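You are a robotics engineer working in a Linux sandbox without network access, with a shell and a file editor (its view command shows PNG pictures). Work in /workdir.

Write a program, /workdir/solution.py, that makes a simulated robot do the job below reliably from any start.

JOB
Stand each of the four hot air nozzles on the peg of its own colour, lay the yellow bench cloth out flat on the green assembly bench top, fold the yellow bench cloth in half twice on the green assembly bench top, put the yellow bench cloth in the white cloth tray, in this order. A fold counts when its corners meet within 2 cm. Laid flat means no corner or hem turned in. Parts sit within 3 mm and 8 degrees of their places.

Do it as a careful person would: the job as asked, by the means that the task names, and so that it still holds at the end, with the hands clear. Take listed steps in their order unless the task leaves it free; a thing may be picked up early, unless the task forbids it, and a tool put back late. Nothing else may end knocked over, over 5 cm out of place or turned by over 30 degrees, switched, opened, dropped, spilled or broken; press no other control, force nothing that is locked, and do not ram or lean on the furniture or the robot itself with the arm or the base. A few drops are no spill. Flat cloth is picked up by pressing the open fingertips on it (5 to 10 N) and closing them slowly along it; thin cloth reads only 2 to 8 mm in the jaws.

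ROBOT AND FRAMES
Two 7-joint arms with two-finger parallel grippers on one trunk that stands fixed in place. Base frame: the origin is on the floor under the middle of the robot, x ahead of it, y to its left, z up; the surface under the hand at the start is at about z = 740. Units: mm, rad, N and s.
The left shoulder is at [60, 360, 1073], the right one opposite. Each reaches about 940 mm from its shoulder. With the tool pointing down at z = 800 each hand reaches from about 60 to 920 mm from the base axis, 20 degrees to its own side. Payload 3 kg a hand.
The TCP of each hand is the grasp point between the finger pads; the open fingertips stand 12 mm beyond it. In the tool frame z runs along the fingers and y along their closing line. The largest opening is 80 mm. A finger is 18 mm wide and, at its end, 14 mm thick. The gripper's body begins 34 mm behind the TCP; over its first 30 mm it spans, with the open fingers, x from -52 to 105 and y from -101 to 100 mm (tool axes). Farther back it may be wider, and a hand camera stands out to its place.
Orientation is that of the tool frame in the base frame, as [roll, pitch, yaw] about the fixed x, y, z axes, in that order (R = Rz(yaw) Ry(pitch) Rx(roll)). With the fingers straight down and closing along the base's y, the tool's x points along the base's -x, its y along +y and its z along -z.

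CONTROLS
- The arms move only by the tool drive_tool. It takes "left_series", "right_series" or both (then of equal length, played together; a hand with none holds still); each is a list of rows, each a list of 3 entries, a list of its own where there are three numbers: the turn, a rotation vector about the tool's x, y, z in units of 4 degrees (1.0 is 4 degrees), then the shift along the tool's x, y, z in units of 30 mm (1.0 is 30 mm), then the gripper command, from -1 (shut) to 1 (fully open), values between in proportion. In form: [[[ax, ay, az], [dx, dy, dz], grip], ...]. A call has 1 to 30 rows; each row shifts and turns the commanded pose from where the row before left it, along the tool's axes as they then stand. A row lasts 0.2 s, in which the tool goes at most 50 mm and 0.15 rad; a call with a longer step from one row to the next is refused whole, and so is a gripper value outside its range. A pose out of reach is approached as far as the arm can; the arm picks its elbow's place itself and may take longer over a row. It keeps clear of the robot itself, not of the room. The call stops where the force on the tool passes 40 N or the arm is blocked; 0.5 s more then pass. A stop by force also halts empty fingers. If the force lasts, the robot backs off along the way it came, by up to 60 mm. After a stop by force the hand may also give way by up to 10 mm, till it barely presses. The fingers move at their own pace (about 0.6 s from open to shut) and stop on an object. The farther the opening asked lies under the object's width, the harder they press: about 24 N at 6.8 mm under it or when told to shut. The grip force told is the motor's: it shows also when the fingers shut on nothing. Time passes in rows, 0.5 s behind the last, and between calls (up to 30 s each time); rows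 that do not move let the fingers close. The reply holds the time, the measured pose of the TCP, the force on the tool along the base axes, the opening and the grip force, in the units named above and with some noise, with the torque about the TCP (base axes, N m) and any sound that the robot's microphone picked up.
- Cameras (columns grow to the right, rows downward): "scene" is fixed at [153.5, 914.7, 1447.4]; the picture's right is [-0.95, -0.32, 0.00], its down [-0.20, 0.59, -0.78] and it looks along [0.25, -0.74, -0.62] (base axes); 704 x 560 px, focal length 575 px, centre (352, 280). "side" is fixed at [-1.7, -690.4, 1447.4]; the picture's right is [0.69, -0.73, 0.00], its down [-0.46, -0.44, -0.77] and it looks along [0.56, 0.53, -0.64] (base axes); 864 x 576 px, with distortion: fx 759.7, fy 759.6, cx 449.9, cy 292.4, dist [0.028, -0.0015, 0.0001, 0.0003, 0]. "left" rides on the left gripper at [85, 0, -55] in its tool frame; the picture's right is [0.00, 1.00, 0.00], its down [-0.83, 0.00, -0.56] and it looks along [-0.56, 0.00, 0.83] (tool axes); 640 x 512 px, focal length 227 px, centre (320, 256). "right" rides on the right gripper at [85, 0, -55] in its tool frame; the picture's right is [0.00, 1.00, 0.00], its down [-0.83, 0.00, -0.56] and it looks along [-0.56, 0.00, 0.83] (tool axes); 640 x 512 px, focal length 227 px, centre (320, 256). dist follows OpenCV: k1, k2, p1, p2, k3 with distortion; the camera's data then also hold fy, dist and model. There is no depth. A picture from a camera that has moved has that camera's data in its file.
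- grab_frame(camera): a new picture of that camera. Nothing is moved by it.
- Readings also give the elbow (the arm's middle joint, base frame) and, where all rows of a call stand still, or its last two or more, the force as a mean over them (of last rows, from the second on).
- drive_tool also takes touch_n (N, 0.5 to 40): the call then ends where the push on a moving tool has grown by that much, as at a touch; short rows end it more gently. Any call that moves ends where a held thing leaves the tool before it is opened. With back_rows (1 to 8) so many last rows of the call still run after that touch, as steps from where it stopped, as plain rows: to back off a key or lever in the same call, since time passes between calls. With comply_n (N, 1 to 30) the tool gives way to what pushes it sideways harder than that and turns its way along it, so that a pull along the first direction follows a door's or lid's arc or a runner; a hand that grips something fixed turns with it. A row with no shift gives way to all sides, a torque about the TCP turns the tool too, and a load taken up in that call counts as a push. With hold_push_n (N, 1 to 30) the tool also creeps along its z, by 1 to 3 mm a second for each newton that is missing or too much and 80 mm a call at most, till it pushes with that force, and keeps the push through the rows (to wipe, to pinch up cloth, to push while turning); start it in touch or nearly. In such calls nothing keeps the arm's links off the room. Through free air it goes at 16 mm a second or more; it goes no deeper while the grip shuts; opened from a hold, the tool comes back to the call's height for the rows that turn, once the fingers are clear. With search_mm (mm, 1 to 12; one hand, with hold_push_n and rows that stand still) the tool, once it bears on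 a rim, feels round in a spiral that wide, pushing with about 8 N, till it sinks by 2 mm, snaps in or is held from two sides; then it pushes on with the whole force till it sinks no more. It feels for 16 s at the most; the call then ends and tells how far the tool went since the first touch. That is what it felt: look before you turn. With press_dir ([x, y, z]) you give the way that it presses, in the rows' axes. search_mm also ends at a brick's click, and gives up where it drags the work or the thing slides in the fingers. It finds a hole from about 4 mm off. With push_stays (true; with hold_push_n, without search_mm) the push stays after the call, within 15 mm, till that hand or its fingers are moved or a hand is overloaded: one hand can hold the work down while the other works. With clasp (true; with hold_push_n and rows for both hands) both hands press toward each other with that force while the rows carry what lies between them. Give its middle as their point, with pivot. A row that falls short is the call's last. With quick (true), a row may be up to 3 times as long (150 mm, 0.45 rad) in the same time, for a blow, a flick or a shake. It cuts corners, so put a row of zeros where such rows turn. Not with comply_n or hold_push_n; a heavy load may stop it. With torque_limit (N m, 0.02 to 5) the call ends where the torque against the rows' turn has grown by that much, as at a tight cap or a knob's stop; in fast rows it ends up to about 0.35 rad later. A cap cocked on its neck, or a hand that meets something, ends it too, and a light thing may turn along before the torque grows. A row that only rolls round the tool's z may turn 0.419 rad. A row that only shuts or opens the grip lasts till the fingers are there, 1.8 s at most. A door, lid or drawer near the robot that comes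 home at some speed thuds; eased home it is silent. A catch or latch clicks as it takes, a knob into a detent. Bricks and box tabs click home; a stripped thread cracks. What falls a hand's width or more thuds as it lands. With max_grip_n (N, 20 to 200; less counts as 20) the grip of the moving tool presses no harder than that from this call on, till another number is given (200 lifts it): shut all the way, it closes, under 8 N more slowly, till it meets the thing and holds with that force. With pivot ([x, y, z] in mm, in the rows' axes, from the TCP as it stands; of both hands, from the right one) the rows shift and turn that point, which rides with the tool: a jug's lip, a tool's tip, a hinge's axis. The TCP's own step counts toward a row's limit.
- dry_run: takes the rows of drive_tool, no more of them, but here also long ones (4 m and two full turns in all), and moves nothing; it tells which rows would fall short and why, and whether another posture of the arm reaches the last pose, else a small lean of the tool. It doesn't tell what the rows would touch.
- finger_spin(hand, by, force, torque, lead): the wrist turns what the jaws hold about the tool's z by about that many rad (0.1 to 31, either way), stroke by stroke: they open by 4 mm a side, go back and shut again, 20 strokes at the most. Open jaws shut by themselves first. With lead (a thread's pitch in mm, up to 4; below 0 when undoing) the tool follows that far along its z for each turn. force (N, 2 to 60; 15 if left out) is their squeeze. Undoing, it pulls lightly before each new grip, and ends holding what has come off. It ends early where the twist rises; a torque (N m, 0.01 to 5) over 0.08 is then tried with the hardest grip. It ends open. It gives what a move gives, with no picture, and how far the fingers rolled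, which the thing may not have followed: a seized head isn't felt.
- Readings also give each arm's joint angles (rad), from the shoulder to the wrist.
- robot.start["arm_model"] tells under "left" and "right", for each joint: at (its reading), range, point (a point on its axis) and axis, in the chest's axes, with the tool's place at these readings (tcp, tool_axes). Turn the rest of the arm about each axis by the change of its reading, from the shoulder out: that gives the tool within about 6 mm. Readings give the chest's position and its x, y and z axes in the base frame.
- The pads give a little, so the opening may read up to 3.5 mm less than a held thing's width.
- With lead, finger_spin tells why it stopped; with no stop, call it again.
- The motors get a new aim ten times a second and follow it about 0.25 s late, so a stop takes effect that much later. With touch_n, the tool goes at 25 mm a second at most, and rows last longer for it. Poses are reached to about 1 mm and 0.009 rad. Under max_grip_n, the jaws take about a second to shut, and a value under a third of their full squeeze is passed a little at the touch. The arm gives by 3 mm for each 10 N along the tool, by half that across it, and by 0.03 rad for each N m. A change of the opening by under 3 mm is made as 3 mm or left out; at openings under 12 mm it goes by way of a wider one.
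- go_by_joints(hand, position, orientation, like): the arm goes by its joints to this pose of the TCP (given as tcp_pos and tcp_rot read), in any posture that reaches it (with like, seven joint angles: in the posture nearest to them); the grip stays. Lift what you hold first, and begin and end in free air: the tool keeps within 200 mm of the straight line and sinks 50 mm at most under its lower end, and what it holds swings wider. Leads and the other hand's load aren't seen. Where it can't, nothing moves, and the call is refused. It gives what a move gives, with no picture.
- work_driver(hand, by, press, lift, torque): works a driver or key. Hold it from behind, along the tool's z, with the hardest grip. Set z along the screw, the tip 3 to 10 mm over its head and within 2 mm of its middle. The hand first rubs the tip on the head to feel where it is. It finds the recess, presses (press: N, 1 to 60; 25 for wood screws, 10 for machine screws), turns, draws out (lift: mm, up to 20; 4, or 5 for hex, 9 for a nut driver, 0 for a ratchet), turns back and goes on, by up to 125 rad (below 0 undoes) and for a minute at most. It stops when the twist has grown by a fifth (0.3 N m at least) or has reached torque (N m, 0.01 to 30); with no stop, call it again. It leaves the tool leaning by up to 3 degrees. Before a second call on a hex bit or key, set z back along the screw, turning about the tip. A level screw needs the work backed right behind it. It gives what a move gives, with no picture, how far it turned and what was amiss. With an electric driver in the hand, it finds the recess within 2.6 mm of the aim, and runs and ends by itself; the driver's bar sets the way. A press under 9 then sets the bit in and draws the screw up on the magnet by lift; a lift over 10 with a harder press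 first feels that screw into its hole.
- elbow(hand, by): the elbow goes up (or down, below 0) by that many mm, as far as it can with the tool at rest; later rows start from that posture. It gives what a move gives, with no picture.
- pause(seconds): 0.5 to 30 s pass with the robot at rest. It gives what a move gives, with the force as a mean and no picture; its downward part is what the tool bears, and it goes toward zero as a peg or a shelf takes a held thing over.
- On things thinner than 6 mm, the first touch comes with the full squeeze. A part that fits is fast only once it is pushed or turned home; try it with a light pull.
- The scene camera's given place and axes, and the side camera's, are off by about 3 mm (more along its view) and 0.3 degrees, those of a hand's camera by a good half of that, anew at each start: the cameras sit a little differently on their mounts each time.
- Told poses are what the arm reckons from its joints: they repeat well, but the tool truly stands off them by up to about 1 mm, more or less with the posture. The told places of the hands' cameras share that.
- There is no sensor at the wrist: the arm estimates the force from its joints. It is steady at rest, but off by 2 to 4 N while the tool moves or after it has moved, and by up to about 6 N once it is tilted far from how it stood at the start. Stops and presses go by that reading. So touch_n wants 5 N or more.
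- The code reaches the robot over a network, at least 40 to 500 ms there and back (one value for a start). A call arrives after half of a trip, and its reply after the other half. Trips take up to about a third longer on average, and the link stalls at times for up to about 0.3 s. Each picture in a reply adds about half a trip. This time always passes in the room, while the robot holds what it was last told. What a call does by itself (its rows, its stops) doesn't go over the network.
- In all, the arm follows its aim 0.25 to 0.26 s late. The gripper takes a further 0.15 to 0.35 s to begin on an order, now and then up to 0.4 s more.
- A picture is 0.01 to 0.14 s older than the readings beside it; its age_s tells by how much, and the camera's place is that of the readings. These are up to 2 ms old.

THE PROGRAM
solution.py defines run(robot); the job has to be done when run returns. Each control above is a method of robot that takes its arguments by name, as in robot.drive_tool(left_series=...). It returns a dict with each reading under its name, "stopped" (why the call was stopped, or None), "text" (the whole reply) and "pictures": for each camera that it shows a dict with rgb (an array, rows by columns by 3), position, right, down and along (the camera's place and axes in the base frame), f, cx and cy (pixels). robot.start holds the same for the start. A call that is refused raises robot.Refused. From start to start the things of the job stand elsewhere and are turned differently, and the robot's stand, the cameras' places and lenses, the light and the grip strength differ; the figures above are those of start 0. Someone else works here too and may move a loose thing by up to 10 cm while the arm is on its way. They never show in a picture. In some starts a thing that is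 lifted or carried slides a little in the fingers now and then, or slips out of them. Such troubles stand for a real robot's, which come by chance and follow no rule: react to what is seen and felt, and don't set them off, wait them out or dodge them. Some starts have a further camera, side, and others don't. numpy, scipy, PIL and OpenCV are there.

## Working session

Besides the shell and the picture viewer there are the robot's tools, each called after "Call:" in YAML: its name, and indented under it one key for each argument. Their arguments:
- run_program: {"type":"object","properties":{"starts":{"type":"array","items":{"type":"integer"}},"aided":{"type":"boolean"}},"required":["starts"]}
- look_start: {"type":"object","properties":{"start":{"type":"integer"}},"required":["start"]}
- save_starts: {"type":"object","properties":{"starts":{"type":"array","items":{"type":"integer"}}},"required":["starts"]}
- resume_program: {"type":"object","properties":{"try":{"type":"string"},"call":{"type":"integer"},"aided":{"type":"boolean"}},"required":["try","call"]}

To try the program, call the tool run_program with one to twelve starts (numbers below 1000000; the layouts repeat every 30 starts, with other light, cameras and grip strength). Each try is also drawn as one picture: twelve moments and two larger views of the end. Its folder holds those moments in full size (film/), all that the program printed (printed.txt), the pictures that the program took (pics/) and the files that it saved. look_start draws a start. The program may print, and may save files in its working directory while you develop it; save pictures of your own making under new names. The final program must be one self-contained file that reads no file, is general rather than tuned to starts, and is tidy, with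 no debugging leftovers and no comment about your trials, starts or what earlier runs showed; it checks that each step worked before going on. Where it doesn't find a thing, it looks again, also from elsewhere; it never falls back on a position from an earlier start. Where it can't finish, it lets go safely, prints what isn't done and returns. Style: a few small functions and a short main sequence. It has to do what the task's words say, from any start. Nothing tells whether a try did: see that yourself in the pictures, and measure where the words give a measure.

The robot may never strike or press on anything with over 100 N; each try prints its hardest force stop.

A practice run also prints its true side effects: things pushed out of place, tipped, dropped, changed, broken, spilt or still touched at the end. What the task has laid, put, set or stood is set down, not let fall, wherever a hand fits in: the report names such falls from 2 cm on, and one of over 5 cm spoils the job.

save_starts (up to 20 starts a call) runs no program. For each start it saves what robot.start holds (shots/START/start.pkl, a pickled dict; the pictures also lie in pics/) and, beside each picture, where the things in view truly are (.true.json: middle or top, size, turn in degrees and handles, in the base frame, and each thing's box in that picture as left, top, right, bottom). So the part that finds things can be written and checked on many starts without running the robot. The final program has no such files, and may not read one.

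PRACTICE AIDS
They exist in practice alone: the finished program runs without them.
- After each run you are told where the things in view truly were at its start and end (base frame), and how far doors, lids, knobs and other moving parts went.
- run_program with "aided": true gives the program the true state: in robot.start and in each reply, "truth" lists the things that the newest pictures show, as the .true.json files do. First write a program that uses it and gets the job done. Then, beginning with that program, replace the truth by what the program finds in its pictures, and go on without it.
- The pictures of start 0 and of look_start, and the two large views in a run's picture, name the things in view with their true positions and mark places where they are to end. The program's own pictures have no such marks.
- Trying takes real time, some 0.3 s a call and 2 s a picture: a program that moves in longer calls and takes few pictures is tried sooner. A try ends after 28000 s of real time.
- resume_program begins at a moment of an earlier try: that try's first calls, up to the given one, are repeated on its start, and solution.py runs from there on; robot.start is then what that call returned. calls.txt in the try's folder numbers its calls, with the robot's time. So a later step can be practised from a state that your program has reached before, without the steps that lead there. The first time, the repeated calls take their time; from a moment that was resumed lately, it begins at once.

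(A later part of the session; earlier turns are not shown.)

```bash
cd /workdir && cat src/e_cloth_do.py
```

```text
# ---------------------------------------------------------------- handling cloth

OTHER = {"left": "right", "right": "left"}
OUTWARD = {"left": -90.0, "right": 90.0}
TOUCH_Z = BENCH_Z + 12
SIDE_INSET, HEM_INSET, LONG_SPAN = 14.0, 29.0, 340.0
ONE_LAYER, FULL_RIDGE, TWO_LAYERS, TWO_FULL_RIDGES = 1.2, 1.8, 3.0, 4.0
PATIENCE_S = 1150


class Grip(NamedTuple):
    """Where a hand pinches, how it slides as it closes, and the least opening that shows a catch."""
    pose: Pose
    slide: np.ndarray
    least: float = ONE_LAYER


class Lane(NamedTuple):
    """The free strip of bench between the panel and the tray, and balls for what stands beside it."""
    near: float
    y: float
    tray: Tray
    balls: np.ndarray

    def point(self, x, y=0.0, z=BENCH_Z):
        return vec(self.near + x, self.y + y, z)

    def allows(self, hand, pose):
        """Whether the hand reaches this grip, with nothing but cloth under it or between its fingers."""
        in_reach = 280 < length((pose.p - SHOULDER[hand])[:2]) < 797
        return in_reach and all(clearance(pose.but(jaw=jaw), self.balls) > 3 for jaw in (pose.jaw, 0))

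    def fit(self, grips):
        """The grips, tilted where a camera has to clear something, or None if one of them cannot be taken."""
        fitted = {hand: grip._replace(pose=grip.pose.but(tilt=tilt)) for hand, grip in grips.items()
                  for tilt in grip.pose.tilt - vec(20, 10, 0) if self.allows(hand, grip.pose.but(tilt=tilt))}
        return fitted if len(fitted) == len(grips) else None


def look_down(rig, hand, place):
    rig.travel(hand, Pose(place, OUTWARD[hand], -8))
    return rig.look(hand)


def park(rig, hand):
    place = vec(470, 520 * SIDE[hand], 1000)
    if length(rig.aim[hand].p - place) > 10:
        rig.travel(hand, Pose(place, OUTWARD[hand]))


def find_tray(rig, near):
    """The tray and a view of it, looking from further places if need be."""
    for shift in ((0, 0, 0), (0, -150, 40), (0, 130, 40), (150, 0, 40), (-130, 0, 40)):
        view = look_down(rig, "left", at_height(near, 1100) + shift)
        if tray := fit_tray(view):
            return tray, view
    raise Trouble("the tray was not found")


def find_lane(rig, site):
    tray, view = find_tray(rig, site.panel.point(0, 680))
    green = view.sample(view.bench.astype(np.float32), MAP[:, ::10]).mean(1)
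    front = MAP[np.argmax(green > 0.5 * green.max()), 0, 0]
    racked = [Nozzle(colour, site.rack.peg(colour), UP) for colour in TUBE_RADIUS]
    balls = np.r_[obstacles(site, racked), [(*(place - 7 * UP), 7) for place in tray.rim(-3)]]
    return Lane(max(front + 15, 350), (site.panel.point(0, 110)[1] + tray.rim()[:, 1].min()) / 2, tray, balls)


def find_cloth(rig, lane):
    """The cloth as seen from above its middle, looking from further places if need be."""
    park(rig, "right")
    for x, y in ((210, 0), (210, 280), (100, -180), (380, 100)):
        if patch := cloth_patch(look_down(rig, "left", lane.point(x, y, 1100))):
            centred = length((patch.middle - lane.point(x, y))[:2]) < 140
            return patch if centred else cloth_patch(look_down(rig, "left", at_height(patch.middle, 1100))) or patch
    raise Trouble("the cloth was not found")


def ridge_grip(hand, place, direction, jaw=40):
    """A grip that raises a ridge in the cloth, running this way from the place."""
    return Grip(Pose(at_height(place, TOUCH_Z), wrap(bearing(direction), OUTWARD[hand]), jaw=jaw), 2 * direction)


def corner_grip(hand, corner, along, inside):
    """A grip just inside a corner that raises a ridge along one of its hems; the cloth lies on the inside's side of that."""
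    inward = np.cross(UP, along) * np.sign(np.cross(along, inside)[2])
    return ridge_grip(hand, corner + HEM_INSET * inward + SIDE_INSET * along, along)


def hem_grips(patch, corners):
    """Grips on both corners of a hem. On a long one, both cameras face the robot."""
    grips = {hand: corner_grip(hand, corner, unit(at_height(corners[OTHER[hand]] - corner, 0)), patch.middle - corner)
             for hand, corner in corners.items()}
    if length(corners["left"] - corners["right"]) < LONG_SPAN:
        return grips
    return {hand: grip._replace(pose=grip.pose.but(yaw=wrap(grip.pose.yaw, 0, 180))) for hand, grip in grips.items()}


def tip_grips(hand, patch, index):
    """The grips that suit a tip of the outline: along a hem if it is a square corner, else straight into the cloth."""
    tip, legs = patch.outline[index], patch.legs(index)
    inward = unit(patch.cells[np.linalg.norm(patch.cells - tip, axis=1) < 55].mean(0) - tip)
    square = abs(legs[0] @ legs[1]) < 0.35
    grips = [corner_grip(hand, tip - inward, leg, inward) for leg in legs if square]
    return sorted(grips, key=lambda grip: abs(grip.pose.yaw)) + [ridge_grip(hand, tip + 30 * inward, inward, 44)]


def hold(rig, paths):
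    """Moves hands that hold the cloth, and tells if one of them has lost it or was held up."""
    rig.move(paths)
    for hand, poses in paths.items():
        if not rig.holds(hand) or length(rig.measured(hand).p - poses[-1].p) > 25:
            raise Slipped


def hover(rig, poses):
    """Brings the hands just over these poses, and aims on from where they truly are."""
    far = any(length((rig.aim[hand].p - pose.p)[:2]) > 60 for hand, pose in poses.items())
    rig.move({hand: [pose.at_height(z, step=45) for z in ((850, 780) if far else (780,))] for hand, pose in poses.items()})
    rig.aim |= {hand: rig.measured(hand) for hand in poses}
    if any(length((rig.aim[hand].p - pose.p)[:2]) > 8 for hand, pose in poses.items()):
        raise Slipped


def nip(rig, hand, grip):
    """Presses the open fingertips on the cloth and closes them along it; if they catch too little, again from wider apart."""
    for push, next_wider in ((7, 10), (7, 20), (10, 5), (5, 0)):
        pose = rig.aim[hand]
        rig.go(hand, *[pose] * 4, *(pose.moved(min(row / 4, 1) * grip.slide, jaw=0) for row in range(1, 6)), hold_push_n=push)
        if rig.opening(hand) > 6 or rig.aim[hand].jaw:
            rig.go(hand, *[rig.aim[hand].moved(3 * UP, jaw=0)] * 5)
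        if rig.opening(hand) > grip.least:
            return
        rig.go(hand, *[rig.aim[hand].moved(-grip.slide, jaw=grip.pose.jaw + next_wider)] * 3)
    raise Slipped


def approach(rig, grips):
    hover(rig, {hand: grip.pose for hand, grip in grips.items()})
    rig.move({hand: [grip.pose.at_height(760, step=8)] for hand, grip in grips.items()}, touch_n=12)


def lift(rig, hands, z=780):
    hold(rig, {hand: [rig.aim[hand].at_height(z, step=13)] for hand in hands})
    rig.aim |= {hand: rig.measured(hand) for hand in hands}


def pinch(rig, grips):
    """Takes these grips, the right hand's first, and lifts what the hands have."""
    approach(rig, grips)
    for hand in sorted(grips, key=SIDE.get):
        nip(rig, hand, grips[hand])
    lift(rig, grips)


def lift_off(pose, hand):
    return pose.moved(25 * UP, step=13), eased(Pose(pose.p + 100 * UP, pose.yaw, jaw=pose.jaw), hand)


def release(rig, hands, shift=np.zeros(3), jaw=40):
    """Opens the hands while they shift, and takes them up."""
    opened = {hand: rig.aim[hand].moved(shift, jaw=jaw, step=8) for hand in hands}
    rig.move({hand: [pose, pose, pose.moved(shift / 4 + 40 * UP, step=15), eased(Pose(pose.p + 100 * UP, pose.yaw, jaw=jaw), hand)]
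              for hand, pose in opened.items()})


def put_down(rig, lane):
    """Lets go and takes the hands away; cloth that hangs from the last one is first drawn down along the lane."""
    for hand in sorted(HANDS, key=rig.holds):
        pose = rig.aim[hand]
        if rig.holds(hand) and not rig.holds(OTHER[hand]) and pose.p[2] > 810:
            places = at_height(pose.p, 1100), lane.point(110, 0, 1100), lane.point(320, 0, 790)
            rig.go(hand, *(eased(Pose(place, pose.yaw, jaw=0), hand) for place in places))
        release(rig, [hand])
        park(rig, hand)


def hand_line(rig):
    """The middle, length and turn of the line from the right hand to the left."""
    left, right = rig.aim["left"].p, rig.aim["right"].p
    return (left + right) / 2, length((left - right)[:2]), wrap(bearing(left - right) - 90)


def carry_line(rig, span, places, end_turn=0.0, step=40):
    """Carries the cloth in both hands, this far apart, through places of their middle; it turns on the first leg.

    A hand that is held high on the other arm's side leans clear of that arm."""
    middle, _, turn = hand_line(rig)
    yaws = {hand: wrap(OUTWARD[hand], rig.aim[hand].yaw - turn, 180) if span > LONG_SPAN else OUTWARD[hand] for hand in HANDS}
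    paths = {hand: [] for hand in HANDS}
    for end in places:
        pieces = int(np.ceil(max(abs(end_turn - turn) / 20, length(end - middle) / 160, 1)))
        for share, hand in product(np.arange(1, pieces + 1) / pieces, HANDS):
            angle = turn + share * (end_turn - turn)
            place = middle + share * (end - middle) + SIDE[hand] * span / 2 * heading(angle + 90)
            lean = np.clip((-SIDE[hand] * place[1] - 50) / 4.5, 0, 40) * np.clip((place[2] - 800) / 120, 0, 1)
            paths[hand].append(eased(Pose(place, angle + yaws[hand], jaw=0, step=step), hand, lean))
        middle, turn = end, end_turn
    hold(rig, paths)


def stretch(rig, most):
    """Parts the hands until the cloth between them is taut, to this span at most, and returns the span to keep."""
    more = (most - hand_line(rig)[1]) / 2
    rig.move({hand: [rig.aim[hand].moved(vec(0, more * SIDE[hand], 0), step=6)] for hand in HANDS}, touch_n=5)
    return hand_line(rig)[1] - 8


def landing(end, ahead, hang, drag):
    """The way down for cloth that hangs so far: a curve to the end that keeps it taut and drags its tail."""
    shares = np.linspace(1, (end[2] - TOUCH_Z) / hang, 5)
    backs = (hang + drag) * (shares + shares ** 2) / 2
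    places = [at_height(end - (back - backs[-1] + 20) * ahead, TOUCH_Z + share * hang) for share, back in zip(shares, backs)]
    return [places[0] + 30 * UP - 8 * ahead, *places, end]


# ---------------------------------------------------------------- laying the cloth flat

def take_tip(rig, lane, patch, outwardness, hands):
    """Pinches the outermost tip that one of these hands can get at, and returns that hand."""
    for index in np.argsort(-outwardness)[::8]:
        index = patch.sharpest(index)
        for hand in sorted(hands, key=lambda hand: SIDE[hand] * (lane.y - patch.outline[index, 1])):
            if grips := next(filter(None, (lane.fit({hand: grip}) for grip in tip_grips(hand, patch, index))), None):
                if OTHER[hand] in hands:
                    park(rig, OTHER[hand])
                pinch(rig, grips)
                return hand
    raise Slipped


def trail(rig, lane, holder):
    """Hangs the cloth from one hand and trails it on the bench. Returns what lies there, and the way to its tail."""
    side = SIDE[holder]
    ahead = heading(38 * side)
    for end, hang, drag, least in ((lane.point(450, 230 * side, 900), 490, 160, 220), (lane.point(310, 120 * side, 850), 320, 90, 165)):
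        places = [lane.point(150, 0, 1050), *landing(end, ahead, hang, drag)]
        hold(rig, {holder: [eased(Pose(place, -140 * side, jaw=0), holder) for place in places]})
        patch = cloth_patch(look_down(rig, OTHER[holder], lane.point(170, -20 * side, 1040) - (490 - hang) * ahead / 2))
        if patch and (end - patch.extreme(-ahead)) @ ahead > least:
            return patch, -ahead
        park(rig, OTHER[holder])
    raise Slipped


def take_diagonal(rig, lane, patch, favoured):
    """Passes the cloth from hand to hand, each taking the corner farthest from the other, until they hold opposite ones."""
    offsets = patch.outline - patch.middle
    holder = take_tip(rig, lane, patch, np.linalg.norm(offsets, axis=1) + offsets @ favoured, HANDS)
    for least in (350, 330, 310, 290):
        patch, tailwards = trail(rig, lane, holder)
        taker = take_tip(rig, lane, patch, patch.outline @ tailwards, [OTHER[holder]])
        if hand_line(rig)[1] > least:
            return
        rig.go(holder, eased(Pose(at_height(rig.aim[holder].p, 785) - (30, 55 * SIDE[holder], 0), rig.aim[holder].yaw, jaw=0), holder))
        release(rig, [holder])
        park(rig, holder)
        holder = taker
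    raise Slipped


def take_short_hem(rig, lane):
    """Lays the cloth down doubled along its held diagonal, and moves one hand to the corner next to the other's."""
    mover, keeper = HANDS if lane.y > 0 else HANDS[::-1]
    rig.move({hand: [eased(Pose(lane.point(330, 170 * SIDE[hand], 1050), OUTWARD[hand], jaw=0), hand)] for hand in HANDS})
    carry_line(rig, stretch(rig, 460), landing(lane.point(70, 0, 795), heading(180), 250, 45))
    rig.go(mover, rig.aim[mover].but(p=lane.point(70, 175 * SIDE[mover], 770)))
    release(rig, [mover])
    patch = cloth_patch(look_down(rig, mover, lane.point(230, 60 * SIDE[mover], 1060)))
    if not patch:
        raise Slipped
    corners = {mover: patch.extreme(heading(27 * SIDE[keeper])), keeper: rig.aim[keeper].p}
    grips = lane.fit({mover: hem_grips(patch, corners)[mover]})
    if not grips:
        raise Slipped
    pinch(rig, grips)


def best_hem(lane, patch, last):
    """Grips on the neatest side that the hands can take, rather not one parallel to the last, and its bearing."""
    for flaw, direction, right, left in sorted(patch.sides(), key=lambda side: side[0] + 25 * ((side[1] - last) % 180 == 0)):
        if flaw < 60 and abs(patch.box.turn) < 40 and (grips := lane.fit(hem_grips(patch, {"left": left, "right": right}))):
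            return grips, direction
    return None


def spread(rig, lane, direction, slack=False):
    """Lifts the cloth by its held hem and draws it out this way along the lane, the other face up."""
    middle, span, turn = hand_line(rig)
    ahead, end_turn = heading(direction), direction if direction % 180 else 0
    hang, span = (CLOTH_SHORT if direction % 180 else CLOTH_LONG) - HEM_INSET, np.clip(span, 200, 250) if slack else span + 3
    places = landing(lane.point(217, 0, 766) + ((hang - HEM_INSET) / 2 - 20) * ahead, ahead, hang, 25)
    carry_line(rig, span, [at_height(middle, 850)], turn)
    carry_line(rig, span, [places[0] + 40 * ahead - 20 * UP], end_turn)
    carry_line(rig, stretch(rig, 272) if slack else span, places, end_turn)
    release(rig, HANDS, 15 * ahead, 50)


def sweep_open(rig, lane, edge, way, depth, gap):
    """Skims shut fingertips out over the cloth; they catch a flap that lies on top, raise it and lay it down outside."""
    hand = "left" if edge[1] > lane.y else "right"
    profile = ((-depth - 28, 0), (4 - depth, 0), (14 - depth, 0.4), (6, 0.4), (depth, 0), (depth + 14, 0))
    for yaw in (45, 0, 90, -45, -90):
        path = [eased(Pose(edge + (out - 11) * way, -SIDE[hand] * yaw, jaw=0, step=8), hand).touching(BENCH_Z + gap + rise * depth)
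                for out, rise in profile]
        if all(clearance(pose, lane.balls) > 1 for pose in path):
            park(rig, OTHER[hand])
            hover(rig, {hand: path[0]})
            rig.go(hand, *path, *lift_off(path[-1], hand))
            return


def smooth(rig, lane, patch):
    """Draws one end outwards under shut fingertips that wipe out to its corners, which pulls out wrinkles."""
    end = int(patch.middle[0] < lane.near + 230)
    outward, aside = (2 * end - 1) * heading(patch.box.turn), heading(patch.box.turn + 90)
    paths = {}
    for hand, corner in zip(("right", "left"), patch.quad[end]):
        place = patch.edge(corner - 60 * outward - 36 * SIDE[hand] * aside, outward) - 12 * outward
        places = [place + out * outward + wide * SIDE[hand] * aside for out, wide in ((0, 0), (30, 3), (36, 46))]
        wipe = [eased(Pose(place, patch.box.turn + OUTWARD[hand], jaw=0, step=8), hand).touching(BENCH_Z) for place in places]
        paths[hand] = [wipe[0].moved(6 * UP), wipe[0].but(step=2), *wipe[1:], *lift_off(wipe[-1], hand)]
    hover(rig, {hand: path[0] for hand, path in paths.items()})
    rig.move(paths)


def open_flaps(rig, lane, held):
    """Opens the hem that was held; if little else is amiss, also the other flaps and the wrinkles. Returns the cloth."""
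    patch = find_cloth(rig, lane)
    for facing, least, gap in ((0.9, 0.0, 4), (-1.1, 0.87, 3), (-1.1, 0.97, 2.5)):
        flaps = sorted((flap for flap in patch.flaps() if flap[1] @ heading(held) > facing), key=lambda flap: -lane.y * flap[0][1])
        if patch.share > least and 0 < len(flaps) < 7:
            for flap in flaps[:None if patch.share > 0.8 else 1]:
                sweep_open(rig, lane, *flap, gap)
            patch = find_cloth(rig, lane)
    if patch.share > 0.92 and not patch.is_flat() and not any(patch.ears()):
        smooth(rig, lane, patch)
        patch = find_cloth(rig, lane)
    return patch


def lay_flat(rig, lane, patch):
    """Spreads the cloth by one side after another until it lies flat; a heap has to yield a short hem first."""
    held, spreads = 180, 0
    for attempt in range(60):
        if patch.is_flat() and lane.fit(middle_grips(patch)):
            return patch
        if rig.reading["t"] > PATIENCE_S:
            break
        try:
            if spreads < 5 and patch.share > 0.55 and (hem := best_hem(lane, patch, held)):
                held, spreads = wrap(hem[1] + 180), spreads + 1
                pinch(rig, hem[0])
                spread(rig, lane, held)
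            else:
                held, spreads = 180, 0
                take_diagonal(rig, lane, patch, min(attempt, 1) * 0.3 * heading(137 * attempt))
                take_short_hem(rig, lane)
                spread(rig, lane, held, slack=True)
            patch = open_flaps(rig, lane, held)
        except Slipped:
            put_down(rig, lane)
            patch = find_cloth(rig, lane)
    raise Trouble("the cloth could not be laid flat")


# ---------------------------------------------------------------- folding and stowing

def middle_grips(patch, inset=17, jaw=40):
    """Grips on the middles of the two long sides."""
    right, left = patch.quad.mean(0)
    across = unit(left - right)
    return {hand: ridge_grip(hand, patch.edge((left + right) / 2, way) - inset * way, -way, jaw)._replace(least=FULL_RIDGE)
            for hand, way in (("left", across), ("right", -across))}


def double_grips(patch):
    return {"left": middle_grips(patch, 12, 46)["left"], "right": middle_grips(patch, 17, 50)["right"]}


def crease_grip(patch, depth=22):
    """A grip on the middle of the second fold: one finger stays so deep on the cloth while the other turns its edge up."""
    out, jaw = heading(wrap(patch.box.turn + 90, 45, 180)), depth + 10
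    place = at_height(patch.edge(patch.middle, out) - (depth - jaw / 2) * out, TOUCH_Z)
    return {"left": Grip(Pose(place, bearing(out) - 90, roll=-2, jaw=jaw), (2 - jaw / 2) * out, TWO_LAYERS)}


def fold_once(rig, lane, grips):
    """Lifts the cloth by its middle line until the halves hang together, and draws it down on its side."""
    pinch(rig, grips)
    middle, span, turn = hand_line(rig)
    places = landing(lane.point(160, 62, 764), heading(120), CLOTH_LONG / 2, 50)
    carry_line(rig, span + 3, [at_height(middle, places[0][2])], turn, 30)
    carry_line(rig, span + 3, places, -60, 30)
    release(rig, HANDS, 8 * heading(120))


def pinch_both_hems(rig, grips, lead=8):
    """Takes the fold with the left hand and the two loose hems with the right.

    The lower hem follows the closing fingers only while it slides, so the left hand tows the cloth as they close."""
    inward = heading(grips["right"].pose.yaw)
    approach(rig, grips)
    rig.go("right", *[rig.aim["right"]] * 5, hold_push_n=12)
    nip(rig, "left", grips["left"])
    hold(rig, {"left": [rig.aim["left"].moved(12 * UP, step=13)]})
    left, right = rig.aim["left"], rig.aim["right"]
    rig.move({"left": [left.moved((20 * row + lead * min(row / 2, 1)) * inward) for row in range(1, 5)],
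              "right": [right.moved(20 * row * inward, jaw=right.jaw * (row == 1)) for row in range(1, 5)]})
    rig.move({"left": [rig.aim["left"].moved(-lead * inward)] * 6, "right": [rig.aim["right"].moved(3 * UP, jaw=0)] * 6})
    for least, rise in ((TWO_FULL_RIDGES, 4), (TWO_LAYERS, 9)):
        if rig.opening("right") < least:
            again = rig.aim["right"].moved(rise * UP, jaw=32)
            rig.go("right", again.but(jaw=0), again, again)
            nip(rig, "right", Grip(again, np.zeros(3), FULL_RIDGE))
    lift(rig, HANDS)


def fold_again(rig, lane, grips):
    """Folds the doubled cloth across its first fold in the same way."""
    pinch_both_hems(rig, grips)
    middle, span, turn = hand_line(rig)
    places = landing(lane.point(255, 10, 765), heading(30), CLOTH_SHORT / 2, 50)
    carry_line(rig, span + 3, [at_height(middle, places[0][2])], turn, 30)
    carry_line(rig, span + 3, places, 30, 30)
    release(rig, HANDS, 8 * heading(30))


def tow_path(start, tray, hitch=160):
    """The hand's poses that take the tail of the folded cloth along a smooth curve, and its front over the rim."""
    end, ways = tray.point(0, 62, 768), vec(heading(start.yaw + 90), heading(tray.turn + 90))
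    tails = vec(start.p, end) - hitch * ways
    curve = CubicHermiteSpline((0, 1), tails, length(tails[1] - tails[0]) * ways)
    for share in np.linspace(0, 1, 13)[1:]:
        way = unit(curve(share, 1))
        place = curve(share) + hitch * way
        z = np.interp((place - end) @ ways[1], (-255, -195, -90, 0), (775, 830, 830, end[2]))
        yield eased(Pose(at_height(place, z), wrap(bearing(way) - 90), jaw=0, step=25), "left")


def stow(rig, lane, grips):
    """Tows the folded cloth into the tray by its second fold."""
    tray, _ = find_tray(rig, lane.tray.point(0, 0, 0))
    pinch(rig, grips)
    hold(rig, {"left": list(tow_path(rig.aim["left"], tray))})
    release(rig, ["left"], jaw=26)


def put_cloth_away(rig, site):
    """Goes by what the cloth looks like: flat, it is folded and then stowed; after a mishap it is laid out anew."""
    lane = find_lane(rig, site)
    steps = ((middle_grips, fold_once), (double_grips, fold_again), (crease_grip, stow))
    folds = -1
    for _ in range(24):
        patch = find_cloth(rig, lane)
        if folds == 2 and patch.middle[1] > lane.y + 200:
            lane = find_lane(rig, site)
            if lane.tray.holds(patch):
                return
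        folds = next((count for count in (1, 2) if count <= folds + 1 and patch.is_folded(count)), 0)
        if not folds or not lane.fit(steps[folds][0](patch)):
            folds, patch = 0, lay_flat(rig, lane, patch)
        try:
            steps[folds][1](rig, lane, lane.fit(steps[folds][0](patch)))
        except Slipped:
            put_down(rig, lane)
    raise Trouble("the cloth could not be folded and put in the tray")
```

```bash
cd /workdir && cat src/a_rig.py
```

```text
"""Stand four nozzles on their pegs, spread a cloth, fold it twice and put it in the tray.

Lengths are in mm and angles in degrees, in the robot's base frame.
"""
from contextlib import suppress
from functools import cached_property
from itertools import product
from typing import NamedTuple

import cv2
import numpy as np
from scipy import ndimage
from scipy.interpolate import CubicHermiteSpline
from scipy.optimize import least_squares
from scipy.spatial.transform import Rotation

BENCH_Z = 740.0
BENCH_TINT = np.array([-0.33, 0.0, -0.20], np.float32)
HANDS = ("left", "right")
SIDE = {"left": 1, "right": -1}
UP = np.array([0.0, 0.0, 1.0])


class Trouble(Exception):
    """A step could not be carried out."""


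class Slipped(Exception):
    """A grip missed or was lost; the step can be tried again."""


def vec(*values):
    return np.array(values, float)


def unit(v):
    return np.asarray(v, float) / max(np.linalg.norm(v), 1e-9)


def length(v):
    return float(np.linalg.norm(v))


def heading(angle):
    """The level unit vector at this angle from the x axis."""
    return vec(np.cos(np.radians(angle)), np.sin(np.radians(angle)), 0)


def bearing(v):
    return float(np.degrees(np.arctan2(v[1], v[0])))


def wrap(angle, middle=0.0, period=360.0):
    return (angle - middle + period / 2) % period - period / 2 + middle


def at_height(p, z):
    return vec(p[0], p[1], z)


# ---------------------------------------------------------------- moving

FINGERS_DOWN = np.diag([-1.0, 1.0, -1.0])
SHOULDER = {"left": vec(60, 360, 1073), "right": vec(60, -360, 1073)}


class Pose(NamedTuple):
    """A hand's aim. At yaw 0 its camera is on the robot's side; tilt lowers the camera."""
    p: np.ndarray
    yaw: float = 0.0
    tilt: float = 0.0
    roll: float = 0.0
    jaw: float = 80.0
    step: float = 45.0

    @property
    def axes(self):
        turn = Rotation.from_euler("ZYX", [self.yaw, -self.tilt, self.roll], degrees=True)
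        return turn.as_matrix() @ FINGERS_DOWN

    def but(self, **changes):
        return self._replace(**changes)

    def moved(self, shift, **changes):
        return self._replace(p=self.p + shift, **changes)

    def backed(self, distance, **changes):
        return self.moved(-distance * self.axes[:, 2], **changes)

    def at_height(self, z, **changes):
        return self._replace(p=at_height(self.p, z), **changes)

    def touching(self, z):
        """The pose at the height where the lowest edge of its fingertips is at z."""
        return self.at_height(z + abs(self.axes[2]) @ (9, self.jaw / 2 + 14, 12))

    def towards(self, other, share):
        return Pose(*(a + (b - a) * share for a, b in zip(self, other)))


def eased(pose, hand="right", least=0):
    """Leans a pose that the arm could not reach upright: inwards near its shoulder, outwards far from it."""
    out = pose.p - SHOULDER[hand]
    far, leans = length(out[:2]), np.radians(np.arange(60))
    wrist = np.hypot(far - 210 * np.sin(leans) - 88 * np.cos(leans), out[2] + 210 * np.cos(leans) - 88 * np.sin(leans))
    lean = max(least, np.argmax(wrist <= max(690, wrist.min()))) - np.clip((300 - far) / 3.5, 0, 25)
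    tilt, roll, _ = lean * heading(bearing(out) - pose.yaw)
    return pose.but(tilt=pose.tilt + tilt, roll=pose.roll + roll)


def rows_needed(start, end):
    turn = length([end.yaw - start.yaw, end.tilt - start.tilt, end.roll - start.roll])
    return int(np.ceil(max(length(end.p - start.p) / end.step, turn / min(7.5, end.step / 2), 1)))


def row_between(start, end):
    turn = Rotation.from_matrix(start.axes.T @ end.axes).as_rotvec(degrees=True)
    shift = start.axes.T @ (end.p - start.p)
    return [(turn / 4).tolist(), (shift / 30).tolist(), float(np.clip(end.jaw / 40 - 1, -1, 1))]


class Rig:
    """Moves the hands through lists of poses and keeps the latest readings."""

    def __init__(self, robot):
        self.robot = robot
        self.reading = robot.start
        self.aim = {hand: Pose(None) for hand in HANDS}
        self.mount = {hand: np.zeros(6) for hand in HANDS}
        for hand in HANDS:
            self.aim[hand] = self.measured(hand)

    def measured(self, hand):
        axes = Rotation.from_euler("xyz", self.reading[hand + "_tcp_rot"]).as_matrix()
        yaw, pitch, roll = Rotation.from_matrix(axes @ FINGERS_DOWN).as_euler("ZYX", degrees=True)
        aim = self.aim[hand]
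        return Pose(vec(*self.reading[hand + "_tcp_pos"]), wrap(yaw, aim.yaw), -pitch, roll, aim.jaw)

    def opening(self, hand):
        return self.reading[hand + "_opening"]

    def holds(self, hand):
        return self.aim[hand].jaw == 0 and self.opening(hand) > 0.7

    def track(self, paths):
        """Every hand's pose, row by row, from its present aim along its path."""
        track = {hand: [self.aim[hand]] for hand in paths}
        for leg in zip(*paths.values()):
            starts = [track[hand][-1] for hand in paths]
            count = max(map(rows_needed, starts, leg))
            for hand, start, end in zip(paths, starts, leg):
                track[hand] += [start.towards(end, (i + 1) / count) for i in range(count)]
        return track

    def move(self, paths, **options):
        """Follows the paths together. Returns why it ended early, or None."""
        track = self.track(paths)
        for first in range(0, len(next(iter(track.values()))) - 1, 30):
            part = {hand: poses[first:first + 31] for hand, poses in track.items()}
            series = {hand + "_series": list(map(row_between, poses, poses[1:])) for hand, poses in part.items()}
            self.reading = self.robot.drive_tool(**series, **options)
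            reason = self.reading["stopped"] or next((key for key in self.reading if "out of reach" in key), None)
            for hand, poses in part.items():
                self.aim[hand] = poses[-1].but(step=45.0)
                if reason or "hold_push_n" in options:
                    self.aim[hand] = self.measured(hand)
            if reason:
                return reason
        return None

    def go(self, hand, *poses, **options):
        return self.move({hand: poses}, **options)

    def travel(self, hand, pose):
        """Takes an empty hand to a pose in free air, and sets its elbow upright if that has drifted aside."""
        pose = eased(pose, hand)
        self.go(hand, pose)
        if abs(self.reading[hand + "_joint angles"][2]) > 0.5:
            swing = bearing(pose.p - SHOULDER[hand])
            shoulder, wrist = -SIDE[hand] * np.radians([swing, swing - pose.yaw])
            turn = Rotation.from_matrix(pose.axes).as_euler("xyz")
            with suppress(self.robot.Refused):
                self.reading = self.robot.go_by_joints(hand=hand, position=pose.p.tolist(), orientation=turn.tolist(),
                                                       like=[float(shoulder), 0, 0, 2.2, 0, 1, float(wrist)])
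                self.aim[hand] = pose

    def look(self, hand):
        return View(self.robot.grab_frame(camera=hand)["pictures"][hand], self.mount[hand])


# ---------------------------------------------------------------- seeing

def bench_green(logs):
    return (logs[..., 0] - logs[..., 1] < -0.15) & (logs[..., 2] - logs[..., 1] < -0.05)


class View:
    """A picture with its camera; mount corrects the camera's place and turn in its own axes."""

    def __init__(self, picture, mount=np.zeros(6)):
        self.picture = picture
        self.rgb = np.ascontiguousarray(picture["rgb"])
        axes = np.array([picture["right"], picture["down"], picture["along"]], float).T
        self.place = vec(*picture["position"]) + axes @ mount[:3]
        self.axes = axes @ Rotation.from_rotvec(mount[3:], degrees=True).as_matrix()
        self.focal = picture["f"]
        self.centre = vec(picture["cx"], picture["cy"]) - 0.5

    def pixel(self, points):
        local = (np.asarray(points, float) - self.place) @ self.axes
        return self.centre + self.focal * local[..., :2] / np.maximum(local[..., 2:], 1e-3)

    def ray(self, pixels):
        flat = (np.asarray(pixels, float) - self.centre) / self.focal
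        return np.concatenate([flat, np.ones_like(flat[..., :1])], -1) @ self.axes.T

    def on_level(self, pixels, z):
        rays = self.ray(pixels)
        return self.place + rays * (z - self.place[2]) / np.minimum(rays[..., 2:], -1e-6)

    @cached_property
    def logs(self):
        """Log red, green and blue, balanced so that the green bench top has its usual tint."""
        logs = np.log(cv2.GaussianBlur(self.rgb.astype(np.float32), (0, 0), 0.8) + 6)
        tints = (logs - logs[..., 1:2])[bench_green(logs)]
        return logs + BENCH_TINT - np.median(tints, 0) if len(tints) > 15000 else logs

    @cached_property
    def bench(self):
        return bench_green(self.logs)

    @cached_property
    def cues(self):
        """How strongly each pixel looks like each collar colour, or like metal, from -1 to 1."""
        red, green, blue = np.moveaxis(self.logs, -1, 0)
        coarse = np.clip(self.logs[::2, ::2] * 44, 0, 255).astype(np.uint8)
        ground = cv2.resize(cv2.medianBlur(coarse, 41), red.shape[::-1]) / np.float32(44)
        blue_bench = ndimage.maximum_filter(ground[..., 2] - ground[..., 0], 41) > 0.4
        yellow_hue = np.minimum(red - green + 0.1, green - red + 0.45)
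        green_hue = np.minimum(green - blue, green - red) - 0.2
        cues = {"red": np.minimum(red - green - 0.45, green - blue + 0.3),
                "yellow": np.minimum(green - blue - 0.6, 2 * yellow_hue) - 9 * ndimage.maximum_filter(self.cloth, 9),
                "green": 2 * np.minimum(green - (red + blue) / 2 - 0.36, green_hue),
                "blue": np.minimum(blue - red - np.where(blue_bench, 0.66, 0.4), blue - green - 0.1)}
        change = self.logs - ground
        strange = np.linalg.norm(change - 0.85 * change.mean(-1, keepdims=True), axis=-1)
        cues["metal"] = np.minimum(2.5 * (strange - 0.1), -np.max(list(cues.values()), 0))
        return {name: np.clip(cue / 0.15, -1, 1) for name, cue in cues.items()}

    @cached_property
    def cloth(self):
        """The pixels of the patches of cloth yellow that are larger than a nozzle or run out of the picture."""
        red, green, blue = np.moveaxis(self.logs, -1, 0)
        yellow = (green - blue > 0.42) & (red - green > -0.08) & (red - green < 0.5)
        core = ndimage.binary_opening(yellow, np.ones((3, 3)))
        _, patches, stats, middles = cv2.connectedComponentsWithStats(core.astype(np.uint8))
        left, top, width, _, pixels = stats.T
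        large = (self.area(middles, pixels, BENCH_Z + 15) > 1300) | (left == 0) | (top == 0) | (left + width == red.shape[1])
        sheen = (green - blue > 0.24) & (red - green > -0.08)
        return ndimage.binary_fill_holes(ndimage.binary_dilation(core & large[patches], iterations=4, mask=sheen & ~self.bench))

    def area(self, middles, pixels, z):
        """The area, square to the line of sight, of patches of so many pixels that lie at this height."""
        depths = (self.on_level(middles, z) - self.place) @ self.axes[:, 2]
        return pixels * (depths / self.focal) ** 2 / np.linalg.norm(self.ray(middles), axis=-1)

    def sample(self, image, points, outside=0.0):
        """The image's values where the points show; outside where the hand hides them."""
        columns, rows = np.moveaxis(self.pixel(points), -1, 0)
        values = ndimage.map_coordinates(image, [rows, columns], order=1, cval=outside)
        hidden = (rows > 430) | ((rows > 312) & (np.abs(columns - self.centre[0]) > 75))
        return np.where(hidden, outside, values)


def blobs(view, colour, z, least, most):
    """The middle pixels of the patches of a colour whose area, taken at this height, lies between the bounds."""
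    mask = ndimage.binary_opening(view.cues[colour] > -0.3, np.ones((3, 3)))
    _, _, stats, middles = cv2.connectedComponentsWithStats(mask.astype(np.uint8))
    areas = view.area(middles[1:], stats[1:, cv2.CC_STAT_AREA], z)
    return middles[1:][(areas > least) & (areas < most)]
```

```bash
cd /workdir && sed -n 96,102p runs/146_start43/calls.txt | cut -c1-400; cat src/b_noz_see.py | sed -n 1,222p
```

```text
96 209.9 s drive_tool
97 212.1 s drive_tool
98 214.3 s drive_tool
99 217.0 s drive_tool
100 218.9 s drive_tool
101 221.1 s go_by_joints
102 221.5 s grab_frame


# ---------------------------------------------------------------- finding pegs and nozzles

TUBE_RADIUS = {"blue": 7.0, "green": 4.6, "yellow": 3.3, "red": 2.2}
COLLAR_RADIUS = 13.0
PANEL_Z, RACK_Z, PEG_Z = 748.0, 760.0, 772.0
PEG_PITCH, DOT_TO_PEG = 44.0, 22.0


class Nozzle(NamedTuple):
    colour: str
    base: np.ndarray
    axis: np.ndarray

    @property
    def standing(self):
        return self.axis[2] > 0.8

    def point(self, height):
        return self.base + height * self.axis


class Rack(NamedTuple):
    """The middle of the row of pegs, and the bearing of the side that faces away from their colour dots."""
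    x: float
    y: float
    turn: float

    def point(self, x, y, z=RACK_Z):
        return vec(self.x, self.y, z) + x * heading(self.turn) + y * heading(self.turn + 90)

    def peg(self, colour):
        return self.point(0, (list(TUBE_RADIUS).index(colour) - 1.5) * PEG_PITCH)

    def dot(self, colour):
        return self.peg(colour) - DOT_TO_PEG * heading(self.turn)

    def covers(self, points, margin=0.0):
        offsets = points - self.point(-4, 0)
        return (abs(offsets @ heading(self.turn)) < 26 + margin) & (abs(offsets @ heading(self.turn + 90)) < 88 + margin)

    def carries(self, nozzle):
        offset = nozzle.base - self.peg(nozzle.colour)
        return nozzle.standing and length(offset[:2]) < 6 and offset[2] < 6


class Site(NamedTuple):
    """The rack as last seen, and as first seen across the far end of its panel."""
    rack: Rack
    panel: Rack

    def floor(self, points):
        """The height of what carries a thing at these places."""
        offsets = points - self.panel.point(-54, 0)
        on_panel = (abs(offsets @ heading(self.panel.turn)) < 98) & (abs(offsets @ heading(self.panel.turn + 90)) < 103)
        return np.select([self.rack.covers(points), on_panel], [RACK_Z, PANEL_Z], BENCH_Z)


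def nozzle_skin(colour):
    """Patches of a nozzle's surface: place and area vector about its own axis, and whether they are collar."""
    tube = TUBE_RADIUS[colour]
    outline = vec([0, 0], [COLLAR_RADIUS, 0], [COLLAR_RADIUS, 16], [12.5, 19], [tube, 31], [tube, 43], [0, 43])
    angles = np.radians(np.arange(0, 360, 15))
    out = np.stack([np.cos(angles), np.sin(angles), 0 * angles], -1)
    places, areas, collar = [], [], []
    for index, (start, end) in enumerate(zip(outline, outline[1:])):
        count = int(np.ceil(length(end - start) / 1.6))
        dr, dh = (end - start) / count
        for share in (np.arange(count) + 0.5) / count:
            radius, height = start + share * (end - start)
            places.append(radius * out + height * UP)
            areas.append((dh * out - dr * UP) * radius * np.radians(15))
            collar += [index < 2] * len(out)
    return np.concatenate(places), np.concatenate(areas), np.array(collar)


def resting(guesses, site):
    """Bases and axes for guesses of the collar's middle (x, y, height over its rest), bearing and lean."""
    frames = Rotation.from_euler("ZY", guesses[:, 3:], degrees=True).as_matrix()
    axes = frames[:, :, 2]
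    middles = guesses[:, :3].copy()
    middles[:, 2] += site.floor(middles) + 8 * abs(axes[:, 2]) + COLLAR_RADIUS * np.hypot(axes[:, 0], axes[:, 1])
    return middles - 8 * axes, frames


def nozzle_match(views, colour, skin, bases, frames):
    """The area, summed over the views, in which each placed nozzle agrees with the pictures."""
    places, areas, collar = skin
    points = bases[:, None] + places @ frames.transpose(0, 2, 1)
    facing = areas @ frames.transpose(0, 2, 1)
    total = 0
    for view in views:
        sight = view.place - points
        seen = np.maximum((facing * sight).sum(-1) / np.linalg.norm(sight, axis=-1), 0)
        total += (seen[:, collar] * view.sample(view.cues[colour], points[:, collar])).sum(1)
        total += (seen[:, ~collar] * view.sample(view.cues["metal"], points[:, ~collar])).sum(1) * 0.4
    return total


def climb(score, guesses, spread, low, high, rounds=8):
    """Random search that narrows round the best guesses. Returns the best one and its score."""
    dice = np.random.default_rng(0)
    for narrowing in 0.65 ** np.arange(rounds):
        guesses = np.clip(guesses, low, high)
        scores = score(guesses)
        best = guesses[np.argsort(-scores)[:5]]
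        guesses = np.r_[best, np.repeat(best, 8, 0) + dice.normal(size=(8 * len(best), len(spread))) * spread * narrowing]
    return best[0], scores.max()


def fit_nozzle(views, colour, near, site, may_lie=True):
    """The standing or lying nozzle near a place that explains the pictures best, and its match."""
    skin = nozzle_skin(colour)
    x, y = near[:2]

    def search(guesses, spread, leans, rise):
        low, high = vec(x - 25, y - 25, -2, -720, leans[0]), vec(x + 25, y + 25, rise, 720, leans[1])
        return climb(lambda g: nozzle_match(views, colour, skin, *resting(g, site)), vec(*guesses), spread, low, high)

    shifts = list(product((-8, 0, 8), repeat=2))
    found = [search([(x + dx, y + dy, 0, 0, 0) for dx, dy in shifts], vec(4, 4, 2, 0, 0), (0, 0),
                    12 if site.rack.covers(near) else 2)]
    if may_lie:
        spread = vec(3, 3, 1, 12, 5)
        guess, match = search([(x + dx, y + dy, 0, turn, 102) for dx, dy in shifts for turn in range(0, 360, 30)],
                              spread, (90, 113), 3)
        found += [(guess, match), search([guess + vec(0, 0, 0, turn, 0) for turn in range(160, 201, 10)], spread, (90, 113), 3)]
    guess, match = max(found, key=lambda result: result[1])
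    bases, frames = resting(guess[None], site)
    return Nozzle(colour, bases[0], frames[0, :, 2]), match


def is_bare(views, rack, colour):
    """Whether the coloured top of this peg shows."""
    top = at_height(rack.peg(colour), PEG_Z) + 4 * vec([1, 0, 0], [-1, 0, 0], [0, 1, 0], [0, -1, 0])
    return sum(view.sample(view.cues[colour], top).mean() for view in views) > -0.3


def find_nozzle(views, colour, site):
    """The nozzle of this colour, or None if the views do not show it."""
    peg = site.rack.peg(colour)
    places = []
    for view in views:
        for place in view.on_level(blobs(view, colour, 756, 25, 1100), 756):
            if length(place - peg) < 420 and all(length(place - other) > 14 for other in places):
                places.append(place)
    fits = [fit_nozzle(views, colour, place, site) for place in places if length(place - peg) > 32]
    fits = [fit for fit in fits if length(fit[0].point(8) - peg) > 24]
    if not is_bare(views, site.rack, colour):
        fits.append(fit_nozzle(views, colour, peg, site, may_lie=False))
    nozzle, match = max(fits, key=lambda fit: fit[1], default=(None, 0))
    return nozzle if match > 120 else None


def dot_row(view):
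    """The pixels of the rack's colour dots, by colour, if at least three show in their even row."""
    dots = [(rank, colour, pixel, view.on_level(pixel, RACK_Z))
            for rank, colour in enumerate(TUBE_RADIUS) for pixel in blobs(view, colour, RACK_Z, 15, 120)]
    rows = [{}]
    for (first, _, _, start), (second, _, _, end) in product(dots, repeat=2):
        step = (end - start) / max(second - first, 1)
        if second > first and abs(length(step) - PEG_PITCH) < 2.5:
            rows.append({colour: pixel for rank, colour, pixel, place in dots
                         if length(start + (rank - first) * step - place) < 4})
    row = max(rows, key=len)
    return row if len(row) >= 3 else {}


def dot_misfit(rack, view, row):
    return np.concatenate([view.pixel(rack.dot(colour)) - pixel for colour, pixel in row.items()])


def find_rack(rig, near):
    """The rack and a view of it: first from close over the given place, then from higher up."""
    for shift in ((20, 0, 0), (-60, 0, 40), (60, 80, 40), (60, -80, 40), (-40, -90, 60), (-40, 90, 60), (0, 0, 120)):
        rig.travel("right", Pose(at_height(near, 900) + shift))
        view = rig.look("right")
        if row := dot_row(view):
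            middle = view.on_level(vec(*row.values()), RACK_Z).mean(0)
            return Rack(*least_squares(lambda v: dot_misfit(Rack(*v), view, row), [*middle[:2], 0]).x), view
    raise Trouble("the nozzle rack was not found")


def calibrate(rig, rack):
    """Finds the true seat of the right hand's camera from views all round the rack's dots."""
    sights = []
    for yaw in (-60, 30, 120):
        rig.go("right", Pose(rack.point(-DOT_TO_PEG, 0, 880) - 25 * heading(yaw), yaw))
        view = rig.look("right")
        if row := dot_row(view):
            sights.append((view.picture, row))

    def misfit(values):
        seen = [dot_misfit(Rack(*values[6:]), View(picture, values[:6]), row) / 0.3 for picture, row in sights]
        return np.concatenate([*seen, values[:3] / 1.5, values[3:6] / 0.15])

    fit = least_squares(misfit, [0] * 6 + list(rack), loss="soft_l1")
    if np.abs(fit.fun).max() < 10:
        rig.mount["right"] = fit.x[:6]


def find_site(rig):
    """Searches the bench before the right shoulder for the rack."""
    rack, _ = find_rack(rig, SHOULDER["right"] + vec(480, 30, 0))
    calibrate(rig, rack)
    return Site(rack, rack)


def survey(rig, site):
    """The site and its nozzles as they are now. Adds views from other sides while a nozzle is missing."""
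    rack, view = find_rack(rig, site.rack.point(0, 0))
    site, views = site._replace(rack=rack), [view]
    for x, y, z, yaw in ((-90, -70, 930, 90), (-20, 0, 940, 180), (80, -40, 960, 120), (-130, 0, 960, 0),
                         (-60, 60, 980, -70), (0, -60, 1060, 60)):
        rig.travel("right", Pose(site.panel.point(x, y, z), yaw, 3))
        views.append(rig.look("right"))
        if len(views) > 2:
            nozzles = [find_nozzle(views[-3:], colour, site) for colour in TUBE_RADIUS]
            if all(nozzles):
                break
    return site, [nozzle for nozzle in nozzles if nozzle]
```

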